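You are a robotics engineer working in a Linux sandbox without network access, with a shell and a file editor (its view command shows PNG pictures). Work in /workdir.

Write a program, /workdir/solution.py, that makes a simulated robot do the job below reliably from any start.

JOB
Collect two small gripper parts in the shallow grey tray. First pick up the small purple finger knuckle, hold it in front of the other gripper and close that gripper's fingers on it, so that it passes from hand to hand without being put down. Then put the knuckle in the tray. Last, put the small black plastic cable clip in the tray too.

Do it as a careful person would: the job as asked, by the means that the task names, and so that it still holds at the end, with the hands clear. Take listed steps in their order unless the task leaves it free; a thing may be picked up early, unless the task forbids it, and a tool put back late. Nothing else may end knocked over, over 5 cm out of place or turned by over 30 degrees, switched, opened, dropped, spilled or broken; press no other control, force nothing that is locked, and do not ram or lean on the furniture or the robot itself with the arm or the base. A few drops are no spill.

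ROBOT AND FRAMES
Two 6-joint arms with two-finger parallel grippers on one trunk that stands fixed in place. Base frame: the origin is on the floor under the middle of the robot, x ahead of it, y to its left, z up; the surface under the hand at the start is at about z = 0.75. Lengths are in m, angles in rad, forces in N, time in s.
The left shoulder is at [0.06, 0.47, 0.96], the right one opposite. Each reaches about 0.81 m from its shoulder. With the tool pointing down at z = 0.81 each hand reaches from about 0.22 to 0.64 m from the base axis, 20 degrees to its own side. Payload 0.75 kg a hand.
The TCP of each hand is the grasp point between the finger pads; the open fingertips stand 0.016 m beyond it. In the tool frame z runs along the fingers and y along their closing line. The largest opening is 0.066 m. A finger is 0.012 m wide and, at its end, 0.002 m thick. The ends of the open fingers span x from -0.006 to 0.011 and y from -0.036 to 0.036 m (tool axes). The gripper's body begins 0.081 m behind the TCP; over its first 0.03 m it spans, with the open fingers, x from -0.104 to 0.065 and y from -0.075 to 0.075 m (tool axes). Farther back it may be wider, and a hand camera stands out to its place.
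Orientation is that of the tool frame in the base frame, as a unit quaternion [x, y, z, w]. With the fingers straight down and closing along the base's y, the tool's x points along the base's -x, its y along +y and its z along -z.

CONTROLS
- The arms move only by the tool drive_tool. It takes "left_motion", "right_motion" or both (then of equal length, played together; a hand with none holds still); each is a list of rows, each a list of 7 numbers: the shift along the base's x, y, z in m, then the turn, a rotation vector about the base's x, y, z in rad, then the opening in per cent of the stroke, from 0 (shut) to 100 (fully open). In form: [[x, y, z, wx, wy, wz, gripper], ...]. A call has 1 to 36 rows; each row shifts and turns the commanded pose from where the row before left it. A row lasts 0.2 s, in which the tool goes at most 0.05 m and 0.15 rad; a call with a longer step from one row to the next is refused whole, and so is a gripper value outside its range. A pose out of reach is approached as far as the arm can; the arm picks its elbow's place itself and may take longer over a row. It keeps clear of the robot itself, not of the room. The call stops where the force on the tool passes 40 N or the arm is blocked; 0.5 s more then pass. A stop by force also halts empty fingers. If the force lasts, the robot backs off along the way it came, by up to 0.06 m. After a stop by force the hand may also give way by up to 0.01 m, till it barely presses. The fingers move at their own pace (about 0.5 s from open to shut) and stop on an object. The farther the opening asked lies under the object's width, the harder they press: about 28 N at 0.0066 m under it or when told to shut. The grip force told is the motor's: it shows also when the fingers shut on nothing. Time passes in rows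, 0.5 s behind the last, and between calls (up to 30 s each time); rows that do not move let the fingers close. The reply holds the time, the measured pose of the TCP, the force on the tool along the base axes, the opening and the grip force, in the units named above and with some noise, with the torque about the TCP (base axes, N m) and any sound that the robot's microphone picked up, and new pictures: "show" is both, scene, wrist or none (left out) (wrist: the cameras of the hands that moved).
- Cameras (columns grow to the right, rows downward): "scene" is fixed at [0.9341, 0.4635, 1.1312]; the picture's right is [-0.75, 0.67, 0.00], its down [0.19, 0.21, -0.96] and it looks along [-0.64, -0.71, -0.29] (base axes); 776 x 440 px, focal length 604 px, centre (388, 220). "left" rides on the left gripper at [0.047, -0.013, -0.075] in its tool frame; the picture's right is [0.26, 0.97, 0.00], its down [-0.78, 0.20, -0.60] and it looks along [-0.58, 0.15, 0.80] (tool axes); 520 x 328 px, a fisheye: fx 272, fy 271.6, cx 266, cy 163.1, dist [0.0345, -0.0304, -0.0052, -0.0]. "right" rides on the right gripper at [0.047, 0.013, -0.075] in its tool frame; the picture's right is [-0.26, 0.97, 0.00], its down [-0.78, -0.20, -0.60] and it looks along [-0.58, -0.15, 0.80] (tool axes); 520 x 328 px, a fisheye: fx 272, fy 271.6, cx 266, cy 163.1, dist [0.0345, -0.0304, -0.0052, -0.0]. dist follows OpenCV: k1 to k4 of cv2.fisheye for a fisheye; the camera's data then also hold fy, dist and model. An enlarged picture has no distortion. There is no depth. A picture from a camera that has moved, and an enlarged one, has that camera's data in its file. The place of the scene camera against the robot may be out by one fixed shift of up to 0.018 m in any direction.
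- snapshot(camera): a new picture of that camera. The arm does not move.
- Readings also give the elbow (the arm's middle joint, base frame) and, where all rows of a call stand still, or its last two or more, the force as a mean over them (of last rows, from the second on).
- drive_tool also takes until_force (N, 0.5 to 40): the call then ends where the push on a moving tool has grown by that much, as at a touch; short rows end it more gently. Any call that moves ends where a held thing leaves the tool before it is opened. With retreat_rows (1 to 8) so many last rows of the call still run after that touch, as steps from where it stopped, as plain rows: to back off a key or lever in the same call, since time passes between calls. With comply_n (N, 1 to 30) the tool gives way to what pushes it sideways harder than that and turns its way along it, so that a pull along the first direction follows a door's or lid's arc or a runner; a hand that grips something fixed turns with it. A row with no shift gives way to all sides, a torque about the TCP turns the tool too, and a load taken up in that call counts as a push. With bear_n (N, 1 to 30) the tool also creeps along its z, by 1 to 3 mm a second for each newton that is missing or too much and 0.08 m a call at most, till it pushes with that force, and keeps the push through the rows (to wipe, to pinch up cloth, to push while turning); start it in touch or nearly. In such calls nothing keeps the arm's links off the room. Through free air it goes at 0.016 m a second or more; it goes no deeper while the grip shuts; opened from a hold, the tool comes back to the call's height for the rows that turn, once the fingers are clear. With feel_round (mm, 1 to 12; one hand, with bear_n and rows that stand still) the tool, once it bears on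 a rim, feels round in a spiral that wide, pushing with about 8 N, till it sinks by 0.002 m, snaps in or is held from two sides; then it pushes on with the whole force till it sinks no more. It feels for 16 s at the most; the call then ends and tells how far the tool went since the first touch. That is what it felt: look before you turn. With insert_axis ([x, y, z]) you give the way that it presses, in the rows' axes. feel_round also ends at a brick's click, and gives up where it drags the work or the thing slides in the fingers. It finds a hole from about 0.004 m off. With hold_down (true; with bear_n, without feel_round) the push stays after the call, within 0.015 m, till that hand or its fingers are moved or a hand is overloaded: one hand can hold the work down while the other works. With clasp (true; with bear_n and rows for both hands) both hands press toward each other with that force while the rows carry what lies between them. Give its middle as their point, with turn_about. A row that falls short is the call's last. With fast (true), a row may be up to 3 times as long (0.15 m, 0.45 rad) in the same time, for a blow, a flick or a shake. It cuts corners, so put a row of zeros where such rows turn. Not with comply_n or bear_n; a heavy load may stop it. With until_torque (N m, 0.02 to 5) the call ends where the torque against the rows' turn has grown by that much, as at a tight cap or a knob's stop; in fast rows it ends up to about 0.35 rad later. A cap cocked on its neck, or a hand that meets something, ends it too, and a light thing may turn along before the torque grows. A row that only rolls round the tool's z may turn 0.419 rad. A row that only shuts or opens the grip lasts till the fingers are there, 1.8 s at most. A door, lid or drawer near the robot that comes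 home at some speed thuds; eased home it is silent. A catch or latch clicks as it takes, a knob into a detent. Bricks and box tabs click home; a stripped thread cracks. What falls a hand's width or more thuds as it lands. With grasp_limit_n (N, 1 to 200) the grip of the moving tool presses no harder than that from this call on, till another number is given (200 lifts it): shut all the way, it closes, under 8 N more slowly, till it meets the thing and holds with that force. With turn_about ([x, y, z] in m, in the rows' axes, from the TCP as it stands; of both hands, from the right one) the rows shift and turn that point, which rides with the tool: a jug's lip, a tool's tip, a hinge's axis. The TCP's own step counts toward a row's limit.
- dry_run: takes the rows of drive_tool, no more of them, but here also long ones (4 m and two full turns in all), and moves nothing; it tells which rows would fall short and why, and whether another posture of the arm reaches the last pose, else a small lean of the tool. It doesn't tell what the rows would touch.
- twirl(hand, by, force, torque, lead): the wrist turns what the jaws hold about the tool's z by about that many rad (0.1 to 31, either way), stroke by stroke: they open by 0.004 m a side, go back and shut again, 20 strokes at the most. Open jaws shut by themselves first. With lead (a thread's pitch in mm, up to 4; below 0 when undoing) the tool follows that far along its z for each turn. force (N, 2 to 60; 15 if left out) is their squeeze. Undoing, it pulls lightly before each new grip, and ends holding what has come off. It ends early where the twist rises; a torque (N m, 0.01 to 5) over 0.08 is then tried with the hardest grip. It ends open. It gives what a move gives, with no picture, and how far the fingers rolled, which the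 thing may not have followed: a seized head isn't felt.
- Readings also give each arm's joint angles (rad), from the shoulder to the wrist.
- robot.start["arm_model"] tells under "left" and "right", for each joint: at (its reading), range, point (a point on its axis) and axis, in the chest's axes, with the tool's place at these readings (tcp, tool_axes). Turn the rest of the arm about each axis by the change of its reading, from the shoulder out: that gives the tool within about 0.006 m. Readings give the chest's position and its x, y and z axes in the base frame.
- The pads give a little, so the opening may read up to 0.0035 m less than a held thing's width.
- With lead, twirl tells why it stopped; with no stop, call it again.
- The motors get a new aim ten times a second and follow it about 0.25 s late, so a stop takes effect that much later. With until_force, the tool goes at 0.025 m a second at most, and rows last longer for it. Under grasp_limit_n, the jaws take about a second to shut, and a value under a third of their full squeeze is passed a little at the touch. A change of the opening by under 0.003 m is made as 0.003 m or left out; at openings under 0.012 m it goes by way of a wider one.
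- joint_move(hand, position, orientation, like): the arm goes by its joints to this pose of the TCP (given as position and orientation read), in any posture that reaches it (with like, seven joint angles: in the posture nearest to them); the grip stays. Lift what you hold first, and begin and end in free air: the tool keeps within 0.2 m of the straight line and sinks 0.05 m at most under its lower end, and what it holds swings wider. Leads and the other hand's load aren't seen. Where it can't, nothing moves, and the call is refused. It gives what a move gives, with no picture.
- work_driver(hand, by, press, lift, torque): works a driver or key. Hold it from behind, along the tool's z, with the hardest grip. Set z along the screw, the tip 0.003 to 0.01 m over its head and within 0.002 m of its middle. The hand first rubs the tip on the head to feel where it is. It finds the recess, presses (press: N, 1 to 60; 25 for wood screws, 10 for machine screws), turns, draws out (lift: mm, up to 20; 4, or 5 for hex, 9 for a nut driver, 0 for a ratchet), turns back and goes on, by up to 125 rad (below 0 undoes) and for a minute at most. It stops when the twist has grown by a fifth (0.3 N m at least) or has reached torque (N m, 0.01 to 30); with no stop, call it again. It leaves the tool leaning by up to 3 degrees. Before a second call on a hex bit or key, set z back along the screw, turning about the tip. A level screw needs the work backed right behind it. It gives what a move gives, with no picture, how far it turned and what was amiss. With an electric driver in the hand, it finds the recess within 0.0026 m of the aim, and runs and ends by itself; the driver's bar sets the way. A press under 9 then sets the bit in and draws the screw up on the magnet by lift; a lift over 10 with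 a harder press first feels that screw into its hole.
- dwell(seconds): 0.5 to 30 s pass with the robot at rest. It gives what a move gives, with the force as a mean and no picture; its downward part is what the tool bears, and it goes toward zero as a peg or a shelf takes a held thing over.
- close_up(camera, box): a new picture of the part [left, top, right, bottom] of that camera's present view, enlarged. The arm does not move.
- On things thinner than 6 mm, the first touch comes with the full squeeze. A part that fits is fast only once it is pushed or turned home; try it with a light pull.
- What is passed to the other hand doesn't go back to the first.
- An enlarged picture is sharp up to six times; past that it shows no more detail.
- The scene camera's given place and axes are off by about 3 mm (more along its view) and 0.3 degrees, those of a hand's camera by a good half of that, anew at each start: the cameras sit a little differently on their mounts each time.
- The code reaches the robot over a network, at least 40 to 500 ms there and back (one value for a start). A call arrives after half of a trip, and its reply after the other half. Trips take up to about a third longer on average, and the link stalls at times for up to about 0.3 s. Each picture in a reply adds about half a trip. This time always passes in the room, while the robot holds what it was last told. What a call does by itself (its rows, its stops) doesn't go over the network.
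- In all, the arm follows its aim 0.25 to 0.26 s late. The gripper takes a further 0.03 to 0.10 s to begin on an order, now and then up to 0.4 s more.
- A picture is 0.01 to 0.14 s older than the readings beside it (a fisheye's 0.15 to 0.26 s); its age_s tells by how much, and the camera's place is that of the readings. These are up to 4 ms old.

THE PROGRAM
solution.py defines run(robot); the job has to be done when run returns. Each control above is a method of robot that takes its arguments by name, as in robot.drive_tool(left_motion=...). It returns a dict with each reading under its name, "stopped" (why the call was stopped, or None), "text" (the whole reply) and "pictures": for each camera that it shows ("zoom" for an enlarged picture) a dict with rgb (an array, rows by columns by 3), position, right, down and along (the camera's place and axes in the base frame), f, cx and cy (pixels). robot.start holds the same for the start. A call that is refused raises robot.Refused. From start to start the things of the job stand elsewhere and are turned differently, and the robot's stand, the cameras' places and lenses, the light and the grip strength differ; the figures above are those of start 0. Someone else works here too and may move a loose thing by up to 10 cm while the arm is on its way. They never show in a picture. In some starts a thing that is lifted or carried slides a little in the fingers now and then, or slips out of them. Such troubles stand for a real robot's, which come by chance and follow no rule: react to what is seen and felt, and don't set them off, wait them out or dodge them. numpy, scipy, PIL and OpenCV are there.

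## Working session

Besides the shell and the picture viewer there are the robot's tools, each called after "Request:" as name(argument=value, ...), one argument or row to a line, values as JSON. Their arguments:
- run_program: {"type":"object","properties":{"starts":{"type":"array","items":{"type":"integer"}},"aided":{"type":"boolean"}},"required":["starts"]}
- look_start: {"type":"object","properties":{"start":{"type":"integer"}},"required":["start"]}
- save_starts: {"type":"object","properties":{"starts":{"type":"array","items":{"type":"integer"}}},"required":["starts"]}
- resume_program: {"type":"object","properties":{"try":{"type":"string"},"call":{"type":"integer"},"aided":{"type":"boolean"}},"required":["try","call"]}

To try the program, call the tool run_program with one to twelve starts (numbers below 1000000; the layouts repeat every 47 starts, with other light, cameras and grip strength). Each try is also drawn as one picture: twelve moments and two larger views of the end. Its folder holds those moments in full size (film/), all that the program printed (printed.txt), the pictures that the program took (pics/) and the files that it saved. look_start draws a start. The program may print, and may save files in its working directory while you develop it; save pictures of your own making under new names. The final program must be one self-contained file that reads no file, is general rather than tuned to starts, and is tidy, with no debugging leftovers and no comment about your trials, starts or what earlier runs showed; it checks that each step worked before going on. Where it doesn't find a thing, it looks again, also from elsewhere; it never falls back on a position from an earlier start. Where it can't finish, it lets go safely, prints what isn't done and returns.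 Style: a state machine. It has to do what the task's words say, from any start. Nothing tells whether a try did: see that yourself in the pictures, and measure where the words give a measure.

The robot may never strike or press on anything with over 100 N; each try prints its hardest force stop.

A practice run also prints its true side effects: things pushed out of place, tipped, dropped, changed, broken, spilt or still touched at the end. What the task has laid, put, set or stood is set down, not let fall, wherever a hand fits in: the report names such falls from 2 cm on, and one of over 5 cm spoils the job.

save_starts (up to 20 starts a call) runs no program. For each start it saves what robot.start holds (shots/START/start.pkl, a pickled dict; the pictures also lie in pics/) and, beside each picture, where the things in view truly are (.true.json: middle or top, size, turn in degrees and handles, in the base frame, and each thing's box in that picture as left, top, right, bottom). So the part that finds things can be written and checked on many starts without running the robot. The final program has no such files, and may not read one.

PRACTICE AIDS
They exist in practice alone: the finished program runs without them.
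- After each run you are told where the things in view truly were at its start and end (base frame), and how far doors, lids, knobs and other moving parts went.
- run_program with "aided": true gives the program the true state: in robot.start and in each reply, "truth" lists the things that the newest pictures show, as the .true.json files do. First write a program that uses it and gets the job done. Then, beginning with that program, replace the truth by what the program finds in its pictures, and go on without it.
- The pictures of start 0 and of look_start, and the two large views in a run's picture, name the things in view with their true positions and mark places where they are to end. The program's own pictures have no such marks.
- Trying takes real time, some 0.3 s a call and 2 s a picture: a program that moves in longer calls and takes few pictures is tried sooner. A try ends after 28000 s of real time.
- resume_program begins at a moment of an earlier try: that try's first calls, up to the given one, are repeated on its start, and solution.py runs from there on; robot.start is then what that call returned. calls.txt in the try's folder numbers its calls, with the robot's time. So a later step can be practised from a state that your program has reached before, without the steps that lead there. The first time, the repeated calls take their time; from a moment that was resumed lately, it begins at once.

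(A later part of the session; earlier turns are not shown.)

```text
truly, at the end (base frame, m): small purple finger knuckle middle [0.57, 0.06, 0.76], turned -39.0 degrees; parts tray middle [0.546, 0.091, 0.76], turned -69.0 degrees; black cable clip middle [0.534, 0.125, 0.759], turned 147.0 degrees; large stepper motor shaft middle [0.296, -0.183, 0.809], turned to 0.0 degrees (shut 0.0, open 360.0); boom signal wire middle [0.535, -0.383, 0.98]; boom servo wire middle [0.547, -0.388, 0.966]; boom forearm middle [0.517, -0.458, 1.056], turned to 0.0 degrees (shut 0.0, open 25.0); boom upper link middle [0.512, -0.489, 0.987], turned to -0.0 degrees (shut 0.0, open 20.0); large stepper motor middle [0.295, -0.179, 0.775], turned 110.0 degrees; yellow motor strap middle [0.348, -0.188, 0.752], turned 63.0 degrees; boom video cable middle [0.581, -0.394, 0.98]; boom turntable middle [0.557, -0.399, 0.852], turned to -0.0 degrees (shut 0.0, open 20.0); camera head lead middle [0.626, -0.362, 1.01]; brown prototype board middle [0.35, -0.112, 0.752], turned 59.0 degrees; camera head middle [0.643, -0.314, 1.034], turned to 0.0 degrees (shut 0.0, open 40.0); orange motor wire middle [0.579, -0.482, 0.805]
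truly, parts that move: large stepper motor shaft turns from 0 (shut) to 360 (open) degrees: 0 at the start, 0 to 0 on the way, 0 at the end; press lever turns from 0 (shut) to 125 (open) degrees: -0 at the start, -0 to -0 on the way, -0 at the end; press ram slides from 0 (shut) to 34 (open) mm: 0 at the start, 0 to 0 on the way, 0 at the end; lens focus ring turns from 0 (shut) to 120 (open) degrees: 0 at the start, 0 to 0 on the way, 0 at the end; camera head turns from 0 (shut) to 40 (open) degrees: 0 at the start, 0 to 0 on the way, 0 at the end; boom turntable turns from 0 (shut) to 20 (open) degrees: -0 at the start, -0 to -0 on the way, -0 at the end; boom upper link turns from 0 (shut) to 20 (open) degrees: -0 at the start, -0 to -0 on the way, -0 at the end; boom forearm turns from 0 (shut) to 25 (open) degrees: 0 at the start, 0 to 0 on the way, 0 at the end
Done: the knuckle has passed from hand to hand, and it and the clip lie in the tray.

start 445881: the program ran to its end; ended at 160 s after 90 calls; force stops 0; side effects: none; picture: runs/022_start445881/film.png
truly, at the start (base frame, m): small purple finger knuckle middle [0.31, -0.036, 0.756], turned -121.0 degrees; parts tray middle [0.631, -0.097, 0.76], turned -120.0 degrees; black cable clip middle [0.355, -0.111, 0.755], turned -64.0 degrees; boom signal wire middle [0.585, -0.483, 0.98]; boom servo wire middle [0.597, -0.488, 0.966]; boom video cable middle [0.631, -0.494, 0.98]; large stepper motor shaft middle [0.346, -0.283, 0.809], turned to 0.0 degrees (shut 0.0, open 360.0); camera head middle [0.693, -0.414, 1.034], turned to 0.0 degrees (shut 0.0, open 40.0); camera head lead middle [0.676, -0.462, 1.01]; boom forearm middle [0.567, -0.558, 1.056], turned to 0.0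 degrees (shut 0.0, open 25.0); lens focus ring middle [0.722, -0.377, 1.041], turned to 0.0 degrees (shut 0.0, open 120.0); boom turntable middle [0.607, -0.499, 0.852], turned to -0.0 degrees (shut 0.0, open 20.0); large stepper motor middle [0.345, -0.279, 0.775], turned 110.0 degrees; yellow motor strap middle [0.398, -0.288, 0.752], turned 63.0 degrees; boom upper link middle [0.562, -0.589, 0.987], turned to -0.0 degrees (shut 0.0, open 20.0); brown prototype board middle [0.4, -0.212, 0.752], turned 59.0 degrees
truly, at the end (base frame, m): small purple finger knuckle middle [0.64, -0.074, 0.76], turned -172.0 degrees; parts tray middle [0.632, -0.102, 0.76], turned -120.0 degrees; black cable clip middle [0.628, -0.12, 0.759], turned -148.0 degrees; large stepper motor shaft middle [0.346, -0.283, 0.809], turned to 0.0 degrees (shut 0.0, open 360.0); large stepper motor middle [0.345, -0.279, 0.775], turned 110.0 degrees; yellow motor strap middle [0.398, -0.288, 0.752], turned 63.0 degrees; brown prototype board middle [0.4, -0.212, 0.752], turned 59.0 degrees; boom signal wire middle [0.585, -0.483, 0.98]; boom servo wire middle [0.597, -0.488, 0.966]; boom forearm middle [0.567, -0.558, 1.056], turned to 0.0 degrees (shut 0.0, open 25.0); boom upper link middle [0.562, -0.589, 0.987], turned to -0.0 degrees (shut 0.0, open 20.0); boom video cable middle [0.631, -0.494, 0.98]; boom turntable middle [0.607, -0.499, 0.852], turned to -0.0 degrees (shut 0.0, open 20.0); camera head lead middle [0.676, -0.462, 1.01]; camera head middle [0.693, -0.414, 1.034], turned to 0.0 degrees (shut 0.0, open 40.0); lens focus ring middle [0.722, -0.377, 1.041], turned to 0.0 degrees (shut 0.0, open 120.0)
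truly, parts that move: large stepper motor shaft turns from 0 (shut) to 360 (open) degrees: 0 at the start, 0 to 0 on the way, 0 at the end; camera head turns from 0 (shut) to 40 (open) degrees: 0 at the start, 0 to 0 on the way, 0 at the end; boom forearm turns from 0 (shut) to 25 (open) degrees: 0 at the start, 0 to 0 on the way, 0 at the end; lens focus ring turns from 0 (shut) to 120 (open) degrees: 0 at the start, 0 to 0 on the way, 0 at the end; boom turntable turns from 0 (shut) to 20 (open) degrees: -0 at the start, -0 to -0 on the way, -0 at the end; boom upper link turns from 0 (shut) to 20 (open) degrees: -0 at the start, -0 to -0 on the way, -0 at the end; press ram slides from 0 (shut) to 34 (open) mm: 0 at the start, 0 to 0 on the way, 0 at the end; press lever turns from 0 (shut) to 125 (open) degrees: -0 at the start, -0 to -0 on the way, -0 at the end
Done: the knuckle has passed from hand to hand, and it and the clip lie in the tray.

start 394064: the program ran to its end; ended at 148 s after 79 calls; force stops 0; side effects: none; picture: runs/022_start394064/film.png
truly, at the start (base frame, m): small purple finger knuckle middle [0.347, 0.132, 0.756], turned 124.0 degrees; parts tray middle [0.571, -0.06, 0.76], turned -127.0 degrees; black cable clip middle [0.433, -0.166, 0.755], turned -19.0 degrees; large stepper motor shaft middle [0.296, -0.233, 0.809], turned to 0.0 degrees (shut 0.0, open 360.0); brown prototype board middle [0.35, -0.162, 0.752], turned 59.0 degrees; large stepper motor middle [0.295, -0.229, 0.775], turned 110.0 degrees; yellow motor strap middle [0.348, -0.238, 0.752], turned 63.0 degrees; boom signal wire middle [0.535, -0.433, 0.98]; boom servo wire middle [0.547, -0.438, 0.966]; camera head middle [0.643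, -0.364, 1.034], turned to 0.0 degrees (shut 0.0, open 40.0); lens focus ring middle [0.672, -0.327, 1.041], turned to 0.0 degrees (shut 0.0, open 120.0); boom video cable middle [0.581, -0.444, 0.98]; boom turntable middle [0.557, -0.449, 0.852], turned to -0.0 degrees (shut 0.0, open 20.0); boom forearm middle [0.517, -0.508, 1.056], turned to 0.0 degrees (shut 0.0, open 25.0); boom upper link middle [0.512, -0.539, 0.987], turned to -0.0 degrees (shut 0.0, open 20.0)
truly, at the end (base frame, m): small purple finger knuckle middle [0.59, -0.047, 0.76], turned 41.0 degrees; parts tray middle [0.571, -0.06, 0.76], turned -127.0 degrees; black cable clip middle [0.545, -0.096, 0.759], turned 39.0 degrees; large stepper motor shaft middle [0.296, -0.233, 0.809], turned to 0.0 degrees (shut 0.0, open 360.0); large stepper motor middle [0.295, -0.229, 0.775], turned 110.0 degrees; boom signal wire middle [0.535, -0.433, 0.98]; yellow motor strap middle [0.348, -0.238, 0.752], turned 63.0 degrees; boom servo wire middle [0.547, -0.438, 0.966]; boom forearm middle [0.517, -0.508, 1.056], turned to 0.0 degrees (shut 0.0, open 25.0); boom upper link middle [0.512, -0.539, 0.987], turned to -0.0 degrees (shut 0.0, open 20.0); brown prototype board middle [0.35, -0.162, 0.752], turned 59.0 degrees; boom video cable middle [0.581, -0.444, 0.98]; boom turntable middle [0.557, -0.449, 0.852], turned to -0.0 degrees (shut 0.0, open 20.0); camera head middle [0.643, -0.364, 1.034], turned to 0.0 degrees (shut 0.0, open 40.0); lens focus ring middle [0.672, -0.327, 1.041], turned to 0.0 degrees (shut 0.0, open 120.0); black base cable middle [0.548, -0.535, 0.781]
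truly, parts that move: large stepper motor shaft turns from 0 (shut) to 360 (open) degrees: 0 at the start, 0 to 0 on the way, 0 at the end; camera head turns from 0 (shut) to 40 (open) degrees: 0 at the start, 0 to 0 on the way, 0 at the end; lens focus ring turns from 0 (shut) to 120 (open) degrees: 0 at the start, 0 to 0 on the way, 0 at the end; boom turntable turns from 0 (shut) to 20 (open) degrees: -0 at the start, -0 to -0 on the way, -0 at the end; boom forearm turns from 0 (shut) to 25 (open) degrees: 0 at the start, 0 to 0 on the way, 0 at the end; boom upper link turns from 0 (shut) to 20 (open) degrees: -0 at the start, -0 to -0 on the way, -0 at the end; press ram slides from 0 (shut) to 34 (open) mm: 0 at the start, 0 to 0 on the way, 0 at the end; press lever turns from 0 (shut) to 125 (open) degrees: -0 at the start, -0 to -0 on the way, -0 at the end
Done: the knuckle has passed from hand to hand, and it and the clip lie in the tray.

start 683986: the program ran to its end; ended at 153 s after 84 calls; force stops 0; side effects: none; picture: runs/022_start683986/film.png
truly, at the start (base frame, m): small purple finger knuckle middle [0.384, -0.099, 0.756], turned 174.0 degrees; parts tray middle [0.558, -0.004, 0.76], turned -1.0 degrees; black cable clip middle [0.339, -0.112, 0.755], turned -137.0 degrees; large stepper motor shaft middle [0.346, -0.283, 0.809], turned to 0.0 degrees (shut 0.0, open 360.0); large stepper motor middle [0.345, -0.279, 0.775], turned 110.0 degrees; boom signal wire middle [0.585, -0.483, 0.98]; yellow motor strap middle [0.398, -0.288, 0.752], turned 63.0 degrees; brown prototype board middle [0.4, -0.212, 0.752], turned 59.0 degrees; boom servo wire middle [0.597, -0.488, 0.966]; boom forearm middle [0.567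, -0.558, 1.056], turned to 0.0 degrees (shut 0.0, open 25.0); boom video cable middle [0.631, -0.494, 0.98]; camera head middle [0.693, -0.414, 1.034], turned to 0.0 degrees (shut 0.0, open 40.0); camera head lead middle [0.676, -0.462, 1.01]; lens focus ring middle [0.722, -0.377, 1.041], turned to 0.0 degrees (shut 0.0, open 120.0); boom upper link middle [0.562, -0.589, 0.987], turned to -0.0 degrees (shut 0.0, open 20.0); boom turntable middle [0.607, -0.499, 0.852], turned to -0.0 degrees (shut 0.0, open 20.0)
truly, at the end (base frame, m): small purple finger knuckle middle [0.594, 0.008, 0.76], turned -44.0 degrees; parts tray middle [0.558, -0.004, 0.76], turned -1.0 degrees; black cable clip middle [0.537, -0.01, 0.759], turned -106.0 degrees; large stepper motor shaft middle [0.346, -0.283, 0.809], turned to 0.0 degrees (shut 0.0, open 360.0); large stepper motor middle [0.345, -0.279, 0.775], turned 110.0 degrees; yellow motor strap middle [0.398, -0.288, 0.752], turned 63.0 degrees; brown prototype board middle [0.4, -0.212, 0.752], turned 59.0 degrees; boom signal wire middle [0.585, -0.483, 0.98]; boom forearm middle [0.567, -0.558, 1.056], turned to 0.0 degrees (shut 0.0, open 25.0); boom upper link middle [0.562, -0.589, 0.987], turned to -0.0 degrees (shut 0.0, open 20.0); boom turntable middle [0.607, -0.499, 0.852], turned to -0.0 degrees (shut 0.0, open 20.0); camera head middle [0.693, -0.414, 1.034], turned to 0.0 degrees (shut 0.0, open 40.0); lens focus ring middle [0.722, -0.377, 1.041], turned to 0.0 degrees (shut 0.0, open 120.0); press ram middle [0.74, 0.34, 0.903], slid to 0.0 (shut 0.0, open 0.034)
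truly, parts that move: large stepper motor shaft turns from 0 (shut) to 360 (open) degrees: 0 at the start, 0 to 0 on the way, 0 at the end; boom forearm turns from 0 (shut) to 25 (open) degrees: 0 at the start, 0 to 0 on the way, 0 at the end; camera head turns from 0 (shut) to 40 (open) degrees: 0 at the start, 0 to 0 on the way, 0 at the end; lens focus ring turns from 0 (shut) to 120 (open) degrees: 0 at the start, 0 to 0 on the way, 0 at the end; boom upper link turns from 0 (shut) to 20 (open) degrees: -0 at the start, -0 to -0 on the way, -0 at the end; boom turntable turns from 0 (shut) to 20 (open) degrees: -0 at the start, -0 to -0 on the way, -0 at the end; press lever turns from 0 (shut) to 125 (open) degrees: -0 at the start, -0 to -0 on the way, -0 at the end; press ram slides from 0 (shut) to 34 (open) mm: 0 at the start, 0 to 0 on the way, 0 at the end
Done: the knuckle has passed from hand to hand, and it and the clip lie in the tray.

start 440130: the program ran to its end; ended at 188 s after 103 calls; force stops 0; side effects: none; picture: runs/022_start440130/film.png
truly, at the start (base frame, m): small purple finger knuckle middle [0.452, -0.104, 0.756], turned 72.0 degrees; parts tray middle [0.577, -0.12, 0.76], turned 120.0 degrees; black cable clip middle [0.463, -0.161, 0.755], turned -85.0 degrees; large stepper motor shaft middle [0.346, -0.283, 0.809], turned to 0.0 degrees (shut 0.0, open 360.0); large stepper motor middle [0.345, -0.279, 0.775], turned 110.0 degrees; boom signal wire middle [0.585, -0.483, 0.98]; brown prototype board middle [0.4, -0.212, 0.752], turned 59.0 degrees; yellow motor strap middle [0.398, -0.288, 0.752], turned 63.0 degrees; boom servo wire middle [0.597, -0.488, 0.966]; boom forearm middle [0.567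, -0.558, 1.056], turned to 0.0 degrees (shut 0.0, open 25.0); boom video cable middle [0.631, -0.494, 0.98]; camera head middle [0.693, -0.414, 1.034], turned to 0.0 degrees (shut 0.0, open 40.0); camera head lead middle [0.676, -0.462, 1.01]; boom upper link middle [0.562, -0.589, 0.987], turned to -0.0 degrees (shut 0.0, open 20.0); lens focus ring middle [0.722, -0.377, 1.041], turned to 0.0 degrees (shut 0.0, open 120.0); boom turntable middle [0.607, -0.499, 0.852], turned to -0.0 degrees (shut 0.0, open 20.0)
truly, at the end (base frame, m): small purple finger knuckle middle [0.583, -0.21, 0.76], turned 25.0 degrees; parts tray middle [0.567, -0.179, 0.76], turned 120.0 degrees; black cable clip middle [0.547, -0.173, 0.759], turned -151.0 degrees; large stepper motor shaft middle [0.346, -0.283, 0.809], turned to 0.0 degrees (shut 0.0, open 360.0); large stepper motor middle [0.345, -0.279, 0.775], turned 110.0 degrees; yellow motor strap middle [0.398, -0.288, 0.752], turned 63.0 degrees; brown prototype board middle [0.4, -0.212, 0.752], turned 59.0 degrees; boom signal wire middle [0.585, -0.483, 0.98]; boom servo wire middle [0.597, -0.488, 0.966]; boom forearm middle [0.567, -0.558, 1.056], turned to 0.0 degrees (shut 0.0, open 25.0); boom upper link middle [0.562, -0.589, 0.987], turned to -0.0 degrees (shut 0.0, open 20.0); boom video cable middle [0.631, -0.494, 0.98]; press lever middle [0.666, 0.38, 1.031], turned to -0.0 degrees (shut 0.0, open 125.0); boom turntable middle [0.607, -0.499, 0.852], turned to -0.0 degrees (shut 0.0, open 20.0); camera head lead middle [0.676, -0.462, 1.01]; camera head middle [0.693, -0.414, 1.034], turned to 0.0 degrees (shut 0.0, open 40.0)
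truly, parts that move: large stepper motor shaft turns from 0 (shut) to 360 (open) degrees: 0 at the start, 0 to 0 on the way, 0 at the end; boom forearm turns from 0 (shut) to 25 (open) degrees: 0 at the start, 0 to 0 on the way, 0 at the end; camera head turns from 0 (shut) to 40 (open) degrees: 0 at the start, 0 to 0 on the way, 0 at the end; boom upper link turns from 0 (shut) to 20 (open) degrees: -0 at the start, -0 to -0 on the way, -0 at the end; lens focus ring turns from 0 (shut) to 120 (open) degrees: 0 at the start, 0 to 0 on the way, 0 at the end; boom turntable turns from 0 (shut) to 20 (open) degrees: -0 at the start, -0 to -0 on the way, -0 at the end; press lever turns from 0 (shut) to 125 (open) degrees: -0 at the start, -0 to -0 on the way, -0 at the end; press ram slides from 0 (shut) to 34 (open) mm: 0 at the start, 0 to 0 on the way, 0 at the end
place_knuckle: the tray is not where it was seen
Done: the knuckle has passed from hand to hand, and it and the clip lie in the tray.

start 863742: the program ran to its end; ended at 134 s after 81 calls; force stops 0; side effects: none; picture: runs/022_start863742/film.png
truly, at the start (base frame, m): small purple finger knuckle middle [0.41, 0.126, 0.756], turned -169.0 degrees; parts tray middle [0.623, -0.108, 0.76], turned -86.0 degrees; black cable clip middle [0.462, -0.123, 0.755], turned 141.0 degrees; large stepper motor shaft middle [0.296, -0.233, 0.809], turned to 0.0 degrees (shut 0.0, open 360.0); large stepper motor middle [0.295, -0.229, 0.775], turned 110.0 degrees; brown prototype board middle [0.35, -0.162, 0.752], turned 59.0 degrees; yellow motor strap middle [0.348, -0.238, 0.752], turned 63.0 degrees; boom signal wire middle [0.535, -0.433, 0.98]; boom servo wire middle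 [0.547, -0.438, 0.966]; camera head middle [0.643, -0.364, 1.034], turned to 0.0 degrees (shut 0.0, open 40.0); lens focus ring middle [0.672, -0.327, 1.041], turned to 0.0 degrees (shut 0.0, open 120.0); boom video cable middle [0.581, -0.444, 0.98]; camera head lead middle [0.626, -0.412, 1.01]; boom forearm middle [0.517, -0.508, 1.056], turned to 0.0 degrees (shut 0.0, open 25.0); boom turntable middle [0.557, -0.449, 0.852], turned to -0.0 degrees (shut 0.0, open 20.0); boom upper link middle [0.512, -0.539, 0.987], turned to -0.0 degrees (shut 0.0, open 20.0)
truly, at the end (base frame, m): small purple finger knuckle middle [0.612, -0.079, 0.76], turned 17.0 degrees; parts tray middle [0.624, -0.11, 0.76], turned -86.0 degrees; black cable clip middle [0.626, -0.131, 0.759], turned -155.0 degrees; large stepper motor shaft middle [0.296, -0.233, 0.809], turned to 0.0 degrees (shut 0.0, open 360.0); large stepper motor middle [0.295, -0.229, 0.775], turned 110.0 degrees; boom signal wire middle [0.535, -0.433, 0.98]; boom servo wire middle [0.547, -0.438, 0.966]; yellow motor strap middle [0.348, -0.238, 0.752], turned 63.0 degrees; boom forearm middle [0.517, -0.508, 1.056], turned to 0.0 degrees (shut 0.0, open 25.0); boom upper link middle [0.512, -0.539, 0.987], turned to -0.0 degrees (shut 0.0, open 20.0); boom video cable middle [0.581, -0.444, 0.98]; brown prototype board middle [0.35, -0.162, 0.752], turned 59.0 degrees; boom turntable middle [0.557, -0.449, 0.852], turned to -0.0 degrees (shut 0.0, open 20.0); press lever middle [0.616, 0.43, 1.031], turned to -0.0 degrees (shut 0.0, open 125.0); camera head lead middle [0.626, -0.412, 1.01]; camera head middle [0.643, -0.364, 1.034], turned to 0.0 degrees (shut 0.0, open 40.0)
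truly, parts that move: large stepper motor shaft turns from 0 (shut) to 360 (open) degrees: 0 at the start, 0 to 0 on the way, 0 at the end; camera head turns from 0 (shut) to 40 (open) degrees: 0 at the start, 0 to 0 on the way, 0 at the end; lens focus ring turns from 0 (shut) to 120 (open) degrees: 0 at the start, 0 to 0 on the way, 0 at the end; boom forearm turns from 0 (shut) to 25 (open) degrees: 0 at the start, 0 to 0 on the way, 0 at the end; boom turntable turns from 0 (shut) to 20 (open) degrees: -0 at the start, -0 to -0 on the way, -0 at the end; boom upper link turns from 0 (shut) to 20 (open) degrees: -0 at the start, -0 to -0 on the way, -0 at the end; press ram slides from 0 (shut) to 34 (open) mm: 0 at the start, 0 to 0 on the way, 0 at the end; press lever turns from 0 (shut) to 125 (open) degrees: -0 at the start, -0 to -0 on the way, -0 at the end
Done: the knuckle has passed from hand to hand, and it and the clip lie in the tray.

start 197274: the program ran to its end; ended at 143 s after 93 calls; force stops 0; side effects: none; picture: runs/022_start197274/film.png
truly, at the start (base frame, m): small purple finger knuckle middle [0.263, 0.029, 0.756], turned -73.0 degrees; parts tray middle [0.528, -0.184, 0.76], turned -67.0 degrees; black cable clip middle [0.307, -0.043, 0.755], turned 168.0 degrees; large stepper motor shaft middle [0.296, -0.283, 0.809], turned to 0.0 degrees (shut 0.0, open 360.0); brown prototype board middle [0.35, -0.212, 0.752], turned 59.0 degrees; large stepper motor middle [0.295, -0.279, 0.775], turned 110.0 degrees; yellow motor strap middle [0.348, -0.288, 0.752], turned 63.0 degrees; boom signal wire middle [0.535, -0.483, 0.98]; boom servo wire middle [0.547, -0.488, 0.966]; camera head middle [0.643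, -0.414, 1.034], turned to 0.0 degrees (shut 0.0, open 40.0); lens focus ring middle [0.672, -0.377, 1.041], turned to 0.0 degrees (shut 0.0, open 120.0); boom video cable middle [0.581, -0.494, 0.98]; camera head lead middle [0.626, -0.462, 1.01]; boom turntable middle [0.557, -0.499, 0.852], turned to -0.0 degrees (shut 0.0, open 20.0); boom forearm middle [0.517, -0.558, 1.056], turned to 0.0 degrees (shut 0.0, open 25.0); boom upper link middle [0.512, -0.589, 0.987], turned to -0.0 degrees (shut 0.0, open 20.0)
truly, at the end (base frame, m): small purple finger knuckle middle [0.538, -0.207, 0.76], turned 29.0 degrees; parts tray middle [0.528, -0.184, 0.76], turned -67.0 degrees; black cable clip middle [0.515, -0.154, 0.759], turned -150.0 degrees; large stepper motor shaft middle [0.296, -0.283, 0.809], turned to 0.0 degrees (shut 0.0, open 360.0); large stepper motor middle [0.295, -0.279, 0.775], turned 110.0 degrees; yellow motor strap middle [0.348, -0.288, 0.752], turned 63.0 degrees; brown prototype board middle [0.35, -0.212, 0.752], turned 59.0 degrees; boom signal wire middle [0.535, -0.483, 0.98]; boom servo wire middle [0.547, -0.488, 0.966]; boom forearm middle [0.517, -0.558, 1.056], turned to 0.0 degrees (shut 0.0, open 25.0); boom video cable middle [0.581, -0.494, 0.98]; boom upper link middle [0.512, -0.589, 0.987], turned to -0.0 degrees (shut 0.0, open 20.0); boom turntable middle [0.557, -0.499, 0.852], turned to -0.0 degrees (shut 0.0, open 20.0); camera head lead middle [0.626, -0.462, 1.01]; camera head middle [0.643, -0.414, 1.034], turned to 0.0 degrees (shut 0.0, open 40.0); lens focus ring middle [0.672, -0.377, 1.041], turned to 0.0 degrees (shut 0.0, open 120.0)
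truly, parts that move: large stepper motor shaft turns from 0 (shut) to 360 (open) degrees: 0 at the start, 0 to 0 on the way, 0 at the end; camera head turns from 0 (shut) to 40 (open) degrees: 0 at the start, 0 to 0 on the way, 0 at the end; lens focus ring turns from 0 (shut) to 120 (open) degrees: 0 at the start, 0 to 0 on the way, 0 at the end; boom turntable turns from 0 (shut) to 20 (open) degrees: -0 at the start, -0 to -0 on the way, -0 at the end; boom forearm turns from 0 (shut) to 25 (open) degrees: 0 at the start, 0 to 0 on the way, 0 at the end; boom upper link turns from 0 (shut) to 20 (open) degrees: -0 at the start, -0 to -0 on the way, -0 at the end; press ram slides from 0 (shut) to 34 (open) mm: 0 at the start, 0 to 0 on the way, 0 at the end; press lever turns from 0 (shut) to 125 (open) degrees: -0 at the start, -0 to -0 on the way, -0 at the end
pick_clip: the cable clip is no longer where it was
Done: the knuckle has passed from hand to hand, and it and the clip lie in the tray.

start 365038: the program ran to its end; ended at 143 s after 86 calls; force stops 0; side effects: none; picture: runs/022_start365038/film.png
truly, at the start (base frame, m): small purple finger knuckle middle [0.286, 0.059, 0.756], turned -30.0 degrees; parts tray middle [0.604, -0.177, 0.76], turned 180.0 degrees; black cable clip middle [0.438, -0.025, 0.755], turned 132.0 degrees; large stepper motor shaft middle [0.296, -0.233, 0.809], turned to 0.0 degrees (shut 0.0, open 360.0); large stepper motor middle [0.295, -0.229, 0.775], turned 110.0 degrees; brown prototype board middle [0.35, -0.162, 0.752], turned 59.0 degrees; yellow motor strap middle [0.348, -0.238, 0.752], turned 63.0 degrees; boom signal wire middle [0.535, -0.433, 0.98]; boom servo wire middle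 [0.547, -0.438, 0.966]; camera head middle [0.643, -0.364, 1.034], turned to 0.0 degrees (shut 0.0, open 40.0); boom video cable middle [0.581, -0.444, 0.98]; lens focus ring middle [0.672, -0.327, 1.041], turned to 0.0 degrees (shut 0.0, open 120.0); camera head lead middle [0.626, -0.412, 1.01]; boom turntable middle [0.557, -0.449, 0.852], turned to -0.0 degrees (shut 0.0, open 20.0); boom forearm middle [0.517, -0.508, 1.056], turned to 0.0 degrees (shut 0.0, open 25.0); boom upper link middle [0.512, -0.539, 0.987], turned to -0.0 degrees (shut 0.0, open 20.0)
truly, at the end (base frame, m): small purple finger knuckle middle [0.579, -0.167, 0.76], turned -150.0 degrees; parts tray middle [0.604, -0.177, 0.76], turned 180.0 degrees; black cable clip middle [0.626, -0.18, 0.759], turned 52.0 degrees; large stepper motor shaft middle [0.296, -0.233, 0.809], turned to 0.0 degrees (shut 0.0, open 360.0); large stepper motor middle [0.295, -0.229, 0.775], turned 110.0 degrees; boom signal wire middle [0.535, -0.433, 0.98]; yellow motor strap middle [0.348, -0.238, 0.752], turned 63.0 degrees; boom servo wire middle [0.547, -0.438, 0.966]; boom forearm middle [0.517, -0.508, 1.056], turned to 0.0 degrees (shut 0.0, open 25.0); boom upper link middle [0.512, -0.539, 0.987], turned to -0.0 degrees (shut 0.0, open 20.0); brown prototype board middle [0.35, -0.162, 0.752], turned 59.0 degrees; boom video cable middle [0.581, -0.444, 0.98]; boom turntable middle [0.557, -0.449, 0.852], turned to -0.0 degrees (shut 0.0, open 20.0); camera head middle [0.643, -0.364, 1.034], turned to 0.0 degrees (shut 0.0, open 40.0); lens focus ring middle [0.672, -0.327, 1.041], turned to 0.0 degrees (shut 0.0, open 120.0); black base cable middle [0.548, -0.535, 0.781]
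truly, parts that move: large stepper motor shaft turns from 0 (shut) to 360 (open) degrees: 0 at the start, 0 to 0 on the way, 0 at the end; camera head turns from 0 (shut) to 40 (open) degrees: 0 at the start, 0 to 0 on the way, 0 at the end; lens focus ring turns from 0 (shut) to 120 (open) degrees: 0 at the start, 0 to 0 on the way, 0 at the end; boom turntable turns from 0 (shut) to 20 (open) degrees: -0 at the start, -0 to -0 on the way, -0 at the end; boom forearm turns from 0 (shut) to 25 (open) degrees: 0 at the start, 0 to 0 on the way, 0 at the end; boom upper link turns from 0 (shut) to 20 (open) degrees: -0 at the start, -0 to -0 on the way, -0 at the end; press ram slides from 0 (shut) to 34 (open) mm: 0 at the start, 0 to 0 on the way, 0 at the end
Done: the knuckle has passed from hand to hand, and it and the clip lie in the tray.

start 483494: the program ran to its end; ended at 153 s after 79 calls; force stops 0; side effects: none; picture: runs/022_start483494/film.png
truly, at the start (base frame, m): small purple finger knuckle middle [0.527, 0.081, 0.756], turned 71.0 degrees; parts tray middle [0.541, -0.077, 0.76], turned 14.0 degrees; black cable clip middle [0.419, 0.013, 0.755], turned -8.0 degrees; large stepper motor shaft middle [0.296, -0.233, 0.809], turned to 0.0 degrees (shut 0.0, open 360.0); large stepper motor middle [0.295, -0.229, 0.775], turned 110.0 degrees; brown prototype board middle [0.35, -0.162, 0.752], turned 59.0 degrees; yellow motor strap middle [0.348, -0.238, 0.752], turned 63.0 degrees; boom signal wire middle [0.535, -0.433, 0.98]; boom servo wire middle [0.547, -0.438, 0.966]; camera head middle [0.643, -0.364, 1.034], turned to 0.0 degrees (shut 0.0, open 40.0); lens focus ring middle [0.672, -0.327, 1.041],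 turned to 0.0 degrees (shut 0.0, open 120.0); boom video cable middle [0.581, -0.444, 0.98]; camera head lead middle [0.626, -0.412, 1.01]; boom turntable middle [0.557, -0.449, 0.852], turned to -0.0 degrees (shut 0.0, open 20.0); boom forearm middle [0.517, -0.508, 1.056], turned to 0.0 degrees (shut 0.0, open 25.0); boom upper link middle [0.512, -0.539, 0.987], turned to -0.0 degrees (shut 0.0, open 20.0)
truly, at the end (base frame, m): small purple finger knuckle middle [0.516, -0.075, 0.76], turned 41.0 degrees; parts tray middle [0.542, -0.076, 0.76], turned 14.0 degrees; black cable clip middle [0.567, -0.069, 0.759], turned 37.0 degrees; large stepper motor shaft middle [0.296, -0.233, 0.809], turned to 0.0 degrees (shut 0.0, open 360.0); large stepper motor middle [0.295, -0.229, 0.775], turned 110.0 degrees; boom signal wire middle [0.535, -0.433, 0.98]; yellow motor strap middle [0.348, -0.238, 0.752], turned 63.0 degrees; boom servo wire middle [0.547, -0.438, 0.966]; boom forearm middle [0.517, -0.508, 1.056], turned to 0.0 degrees (shut 0.0, open 25.0); boom upper link middle [0.512, -0.539, 0.987], turned to -0.0 degrees (shut 0.0, open 20.0); brown prototype board middle [0.35, -0.162, 0.752], turned 59.0 degrees; boom video cable middle [0.581, -0.444, 0.98]; boom turntable middle [0.557, -0.449, 0.852], turned to -0.0 degrees (shut 0.0, open 20.0); camera head middle [0.643, -0.364, 1.034], turned to 0.0 degrees (shut 0.0, open 40.0); lens focus ring middle [0.672, -0.327, 1.041], turned to 0.0 degrees (shut 0.0, open 120.0); black base cable middle [0.548, -0.535, 0.781]
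truly, parts that move: large stepper motor shaft turns from 0 (shut) to 360 (open) degrees: 0 at the start, 0 to 0 on the way, 0 at the end; camera head turns from 0 (shut) to 40 (open) degrees: 0 at the start, 0 to 0 on the way, 0 at the end; lens focus ring turns from 0 (shut) to 120 (open) degrees: 0 at the start, 0 to 0 on the way, 0 at the end; boom turntable turns from 0 (shut) to 20 (open) degrees: -0 at the start, -0 to -0 on the way, -0 at the end; boom forearm turns from 0 (shut) to 25 (open) degrees: 0 at the start, 0 to 0 on the way, 0 at the end; boom upper link turns from 0 (shut) to 20 (open) degrees: -0 at the start, -0 to -0 on the way, -0 at the end; press ram slides from 0 (shut) to 34 (open) mm: 0 at the start, 0 to 0 on the way, 0 at the end; press lever turns from 0 (shut) to 125 (open) degrees: -0 at the start, -0 to -0 on the way, -0 at the end
Done: the knuckle has passed from hand to hand, and it and the clip lie in the tray.
```

View /workdir/runs/022_start440130/film.png

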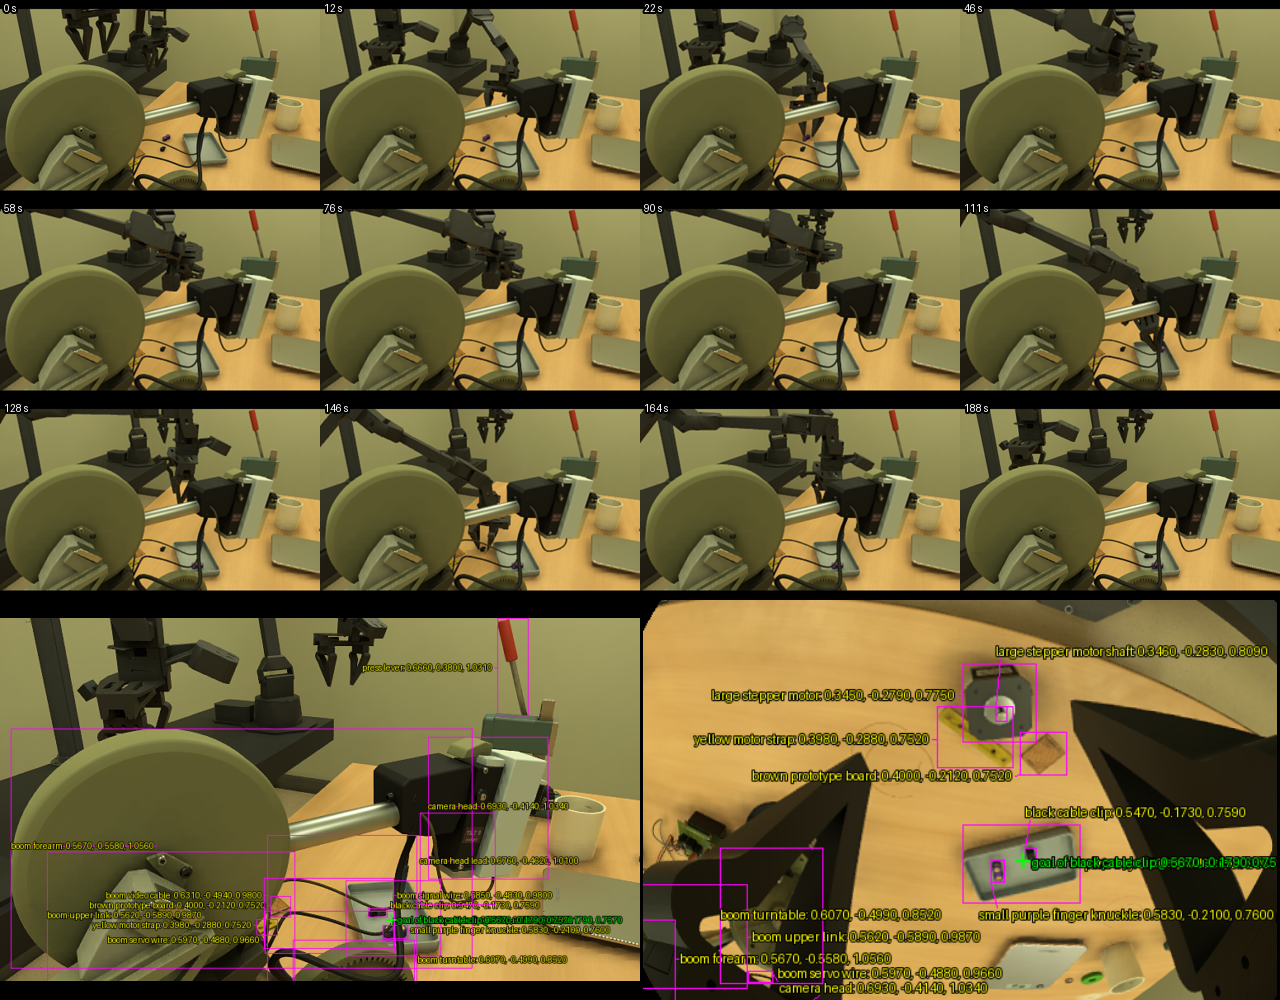

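```bash
cd /workdir; ls runs/022_start440130/pics | grep png | tr '\n' ' ' | sed 's/.png//g'
```

```text
000_left 000_right 000_scene 001_zoom 002_zoom 003_scene 004_scene 005_zoom 010_zoom 013_zoom 016_zoom 022_zoom 026_zoom 028_zoom 032_zoom 037_zoom 042_zoom 047_zoom 052_zoom 066_zoom 067_right 068_scene 070_zoom 071_right 075_right 077_right 086_right 087_scene 088_zoom 091_zoom 093_right 096_zoom 101_zoom 105_zoom 111_zoom 112_right 114_right 121_right 122_right 123_right 
```

Request:
run_program(
  starts=[948571,144654,482448,163892,494693,550296,943986,34682,561979,21695,328650,601112],
)

```text
start 948571: the program ran to its end; ended at 167 s after 106 calls; force stops 0; side effects: none; picture: runs/023_start948571/film.png
truly, at the start (base frame, m): small purple finger knuckle middle [0.348, 0.109, 0.756], turned -107.0 degrees; parts tray middle [0.606, -0.057, 0.76], turned -69.0 degrees; black cable clip middle [0.412, -0.023, 0.755], turned 113.0 degrees; large stepper motor shaft middle [0.296, -0.183, 0.809], turned to 0.0 degrees (shut 0.0, open 360.0); large stepper motor middle [0.295, -0.179, 0.775], turned 110.0 degrees; brown prototype board middle [0.35, -0.112, 0.752], turned 59.0 degrees; yellow motor strap middle [0.348, -0.188, 0.752], turned 63.0 degrees; boom signal wire middle [0.535, -0.383, 0.98]; boom servo wire middle [0.547, -0.388, 0.966]; boom forearm middle [0.517, -0.458, 1.056], turned to 0.0 degrees (shut 0.0, open 25.0); camera head middle [0.643, -0.314, 1.034], turned to 0.0 degrees (shut 0.0, open 40.0); boom video cable middle [0.581, -0.394, 0.98]; lens focus ring middle [0.672, -0.277, 1.041], turned to 0.0 degrees (shut 0.0, open 120.0); camera head lead middle [0.626, -0.362, 1.01]
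truly, at the end (base frame, m): small purple finger knuckle middle [0.604, -0.029, 0.76], turned 38.0 degrees; parts tray middle [0.606, -0.057, 0.76], turned -69.0 degrees; black cable clip middle [0.601, -0.089, 0.759], turned 31.0 degrees; large stepper motor shaft middle [0.296, -0.183, 0.809], turned to 0.0 degrees (shut 0.0, open 360.0); boom signal wire middle [0.535, -0.383, 0.98]; boom servo wire middle [0.547, -0.388, 0.966]; boom forearm middle [0.517, -0.458, 1.056], turned to 0.0 degrees (shut 0.0, open 25.0); large stepper motor middle [0.295, -0.179, 0.775], turned 110.0 degrees; boom upper link middle [0.512, -0.489, 0.987], turned to -0.0 degrees (shut 0.0, open 20.0); yellow motor strap middle [0.348, -0.188, 0.752], turned 63.0 degrees; boom video cable middle [0.581, -0.394, 0.98]; boom turntable middle [0.557, -0.399, 0.852], turned to -0.0 degrees (shut 0.0, open 20.0); brown prototype board middle [0.35, -0.112, 0.752], turned 59.0 degrees; camera head lead middle [0.626, -0.362, 1.01]; camera head middle [0.643, -0.314, 1.034], turned to 0.0 degrees (shut 0.0, open 40.0); grey motor cable middle [0.569, -0.496, 0.816]
truly, parts that move: large stepper motor shaft turns from 0 (shut) to 360 (open) degrees: 0 at the start, 0 to 0 on the way, 0 at the end; boom forearm turns from 0 (shut) to 25 (open) degrees: 0 at the start, 0 to 0 on the way, 0 at the end; camera head turns from 0 (shut) to 40 (open) degrees: 0 at the start, 0 to 0 on the way, 0 at the end; lens focus ring turns from 0 (shut) to 120 (open) degrees: 0 at the start, 0 to 0 on the way, 0 at the end; boom upper link turns from 0 (shut) to 20 (open) degrees: -0 at the start, -0 to -0 on the way, -0 at the end; boom turntable turns from 0 (shut) to 20 (open) degrees: -0 at the start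, -0 to -0 on the way, -0 at the end; press ram slides from 0 (shut) to 34 (open) mm: 0 at the start, 0 to 0 on the way, 0 at the end; press lever turns from 0 (shut) to 125 (open) degrees: -0 at the start, -0 to -0 on the way, -0 at the end
Done: the knuckle has passed from hand to hand, and it and the clip lie in the tray.

start 144654: the program ran to its end; ended at 155 s after 89 calls; force stops 0; side effects: none; picture: runs/023_start144654/film.png
truly, at the start (base frame, m): small purple finger knuckle middle [0.519, 0.025, 0.756], turned 125.0 degrees; parts tray middle [0.613, -0.108, 0.76], turned 152.0 degrees; black cable clip middle [0.412, -0.117, 0.755], turned -178.0 degrees; large stepper motor shaft middle [0.296, -0.283, 0.809], turned to 0.0 degrees (shut 0.0, open 360.0); brown prototype board middle [0.35, -0.212, 0.752], turned 59.0 degrees; large stepper motor middle [0.295, -0.279, 0.775], turned 110.0 degrees; yellow motor strap middle [0.348, -0.288, 0.752], turned 63.0 degrees; boom signal wire middle [0.535, -0.483, 0.98]; boom servo wire middle [0.547, -0.488, 0.966]; camera head middle [0.643, -0.414, 1.034], turned to 0.0 degrees (shut 0.0, open 40.0); lens focus ring middle [0.672, -0.377, 1.041], turned to 0.0 degrees (shut 0.0, open 120.0); boom video cable middle [0.581, -0.494, 0.98]; camera head lead middle [0.626, -0.462, 1.01]; boom turntable middle [0.557, -0.499, 0.852], turned to -0.0 degrees (shut 0.0, open 20.0); press lever middle [0.616, 0.38, 1.031], turned to -0.0 degrees (shut 0.0, open 125.0); boom forearm middle [0.517, -0.558, 1.056], turned to 0.0 degrees (shut 0.0, open 25.0)
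truly, at the end (base frame, m): small purple finger knuckle middle [0.642, -0.129, 0.76], turned 61.0 degrees; parts tray middle [0.613, -0.108, 0.76], turned 152.0 degrees; black cable clip middle [0.596, -0.095, 0.759], turned -149.0 degrees; large stepper motor shaft middle [0.296, -0.283, 0.809], turned to 0.0 degrees (shut 0.0, open 360.0); large stepper motor middle [0.295, -0.279, 0.775], turned 110.0 degrees; yellow motor strap middle [0.348, -0.288, 0.752], turned 63.0 degrees; brown prototype board middle [0.35, -0.212, 0.752], turned 59.0 degrees; boom signal wire middle [0.535, -0.483, 0.98]; boom servo wire middle [0.547, -0.488, 0.966]; press lever middle [0.616, 0.38, 1.031], turned to -0.0 degrees (shut 0.0, open 125.0); boom forearm middle [0.517, -0.558, 1.056], turned to 0.0 degrees (shut 0.0, open 25.0); boom video cable middle [0.581, -0.494, 0.98]; boom upper link middle [0.512, -0.589, 0.987], turned to -0.0 degrees (shut 0.0, open 20.0); boom turntable middle [0.557, -0.499, 0.852], turned to -0.0 degrees (shut 0.0, open 20.0); camera head lead middle [0.626, -0.462, 1.01]; camera head middle [0.643, -0.414, 1.034], turned to 0.0 degrees (shut 0.0, open 40.0)
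truly, parts that move: large stepper motor shaft turns from 0 (shut) to 360 (open) degrees: 0 at the start, 0 to 0 on the way, 0 at the end; camera head turns from 0 (shut) to 40 (open) degrees: 0 at the start, 0 to 0 on the way, 0 at the end; lens focus ring turns from 0 (shut) to 120 (open) degrees: 0 at the start, 0 to 0 on the way, 0 at the end; boom turntable turns from 0 (shut) to 20 (open) degrees: -0 at the start, -0 to -0 on the way, -0 at the end; press lever turns from 0 (shut) to 125 (open) degrees: -0 at the start, -0 to -0 on the way, -0 at the end; boom forearm turns from 0 (shut) to 25 (open) degrees: 0 at the start, 0 to 0 on the way, 0 at the end; boom upper link turns from 0 (shut) to 20 (open) degrees: -0 at the start, -0 to -0 on the way, -0 at the end; press ram slides from 0 (shut) to 34 (open) mm: 0 at the start, 0 to 0 on the way, 0 at the end
Done: the knuckle has passed from hand to hand, and it and the clip lie in the tray.

start 482448: the program ran to its end; ended at 137 s after 86 calls; force stops 0; side effects: none; picture: runs/023_start482448/film.png
truly, at the start (base frame, m): small purple finger knuckle middle [0.299, 0.051, 0.756], turned -121.0 degrees; parts tray middle [0.559, -0.088, 0.76], turned -11.0 degrees; black cable clip middle [0.335, -0.043, 0.755], turned -65.0 degrees; large stepper motor shaft middle [0.296, -0.283, 0.809], turned to 0.0 degrees (shut 0.0, open 360.0); brown prototype board middle [0.35, -0.212, 0.752], turned 59.0 degrees; large stepper motor middle [0.295, -0.279, 0.775], turned 110.0 degrees; yellow motor strap middle [0.348, -0.288, 0.752], turned 63.0 degrees; press lever middle [0.616, 0.38, 1.031], turned to -0.0 degrees (shut 0.0, open 125.0); boom signal wire middle [0.535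, -0.483, 0.98]; lens focus ring middle [0.672, -0.377, 1.041], turned to 0.0 degrees (shut 0.0, open 120.0); camera head middle [0.643, -0.414, 1.034], turned to 0.0 degrees (shut 0.0, open 40.0); boom servo wire middle [0.547, -0.488, 0.966]; press ram middle [0.69, 0.34, 0.903], slid to 0.0 (shut 0.0, open 0.034); boom video cable middle [0.581, -0.494, 0.98]; camera head lead middle [0.626, -0.462, 1.01]
truly, at the end (base frame, m): small purple finger knuckle middle [0.534, -0.082, 0.76], turned 40.0 degrees; parts tray middle [0.559, -0.088, 0.76], turned -11.0 degrees; black cable clip middle [0.59, -0.1, 0.759], turned -114.0 degrees; large stepper motor shaft middle [0.296, -0.283, 0.809], turned to 0.0 degrees (shut 0.0, open 360.0); large stepper motor middle [0.295, -0.279, 0.775], turned 110.0 degrees; yellow motor strap middle [0.348, -0.288, 0.752], turned 63.0 degrees; boom signal wire middle [0.535, -0.483, 0.98]; brown prototype board middle [0.35, -0.212, 0.752], turned 59.0 degrees; boom servo wire middle [0.547, -0.488, 0.966]; boom forearm middle [0.517, -0.558, 1.056], turned to 0.0 degrees (shut 0.0, open 25.0); boom video cable middle [0.581, -0.494, 0.98]; press lever middle [0.616, 0.38, 1.031], turned to -0.0 degrees (shut 0.0, open 125.0); boom upper link middle [0.512, -0.589, 0.987], turned to -0.0 degrees (shut 0.0, open 20.0); boom turntable middle [0.557, -0.499, 0.852], turned to -0.0 degrees (shut 0.0, open 20.0); camera head lead middle [0.626, -0.462, 1.01]; camera head middle [0.643, -0.414, 1.034], turned to 0.0 degrees (shut 0.0, open 40.0)
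truly, parts that move: large stepper motor shaft turns from 0 (shut) to 360 (open) degrees: 0 at the start, 0 to 0 on the way, 0 at the end; press lever turns from 0 (shut) to 125 (open) degrees: -0 at the start, -0 to -0 on the way, -0 at the end; lens focus ring turns from 0 (shut) to 120 (open) degrees: 0 at the start, 0 to 0 on the way, 0 at the end; camera head turns from 0 (shut) to 40 (open) degrees: 0 at the start, 0 to 0 on the way, 0 at the end; press ram slides from 0 (shut) to 34 (open) mm: 0 at the start, 0 to 0 on the way, 0 at the end; boom forearm turns from 0 (shut) to 25 (open) degrees: 0 at the start, 0 to 0 on the way, 0 at the end; boom upper link turns from 0 (shut) to 20 (open) degrees: -0 at the start, -0 to -0 on the way, -0 at the end; boom turntable turns from 0 (shut) to 20 (open) degrees: -0 at the start, -0 to -0 on the way, -0 at the end
Done: the knuckle has passed from hand to hand, and it and the clip lie in the tray.

start 163892: the program ran to its end; ended at 169 s after 96 calls; force stops 0; side effects: none; picture: runs/023_start163892/film.png
truly, at the start (base frame, m): small purple finger knuckle middle [0.485, 0.119, 0.756], turned 22.0 degrees; parts tray middle [0.55, -0.028, 0.76], turned 102.0 degrees; black cable clip middle [0.3, -0.007, 0.755], turned 173.0 degrees; large stepper motor shaft middle [0.346, -0.183, 0.809], turned to 0.0 degrees (shut 0.0, open 360.0); large stepper motor middle [0.345, -0.179, 0.775], turned 110.0 degrees; brown prototype board middle [0.4, -0.112, 0.752], turned 59.0 degrees; yellow motor strap middle [0.398, -0.188, 0.752], turned 63.0 degrees; boom signal wire middle [0.585, -0.383, 0.98]; boom servo wire middle [0.597, -0.388, 0.966]; press lever middle [0.666,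 0.48, 1.031], turned to -0.0 degrees (shut 0.0, open 125.0); boom forearm middle [0.567, -0.458, 1.056], turned to 0.0 degrees (shut 0.0, open 25.0); boom video cable middle [0.631, -0.394, 0.98]; camera head middle [0.693, -0.314, 1.034], turned to 0.0 degrees (shut 0.0, open 40.0); camera head lead middle [0.676, -0.362, 1.01]; boom upper link middle [0.562, -0.489, 0.987], turned to -0.0 degrees (shut 0.0, open 20.0); lens focus ring middle [0.722, -0.277, 1.041], turned to 0.0 degrees (shut 0.0, open 120.0)
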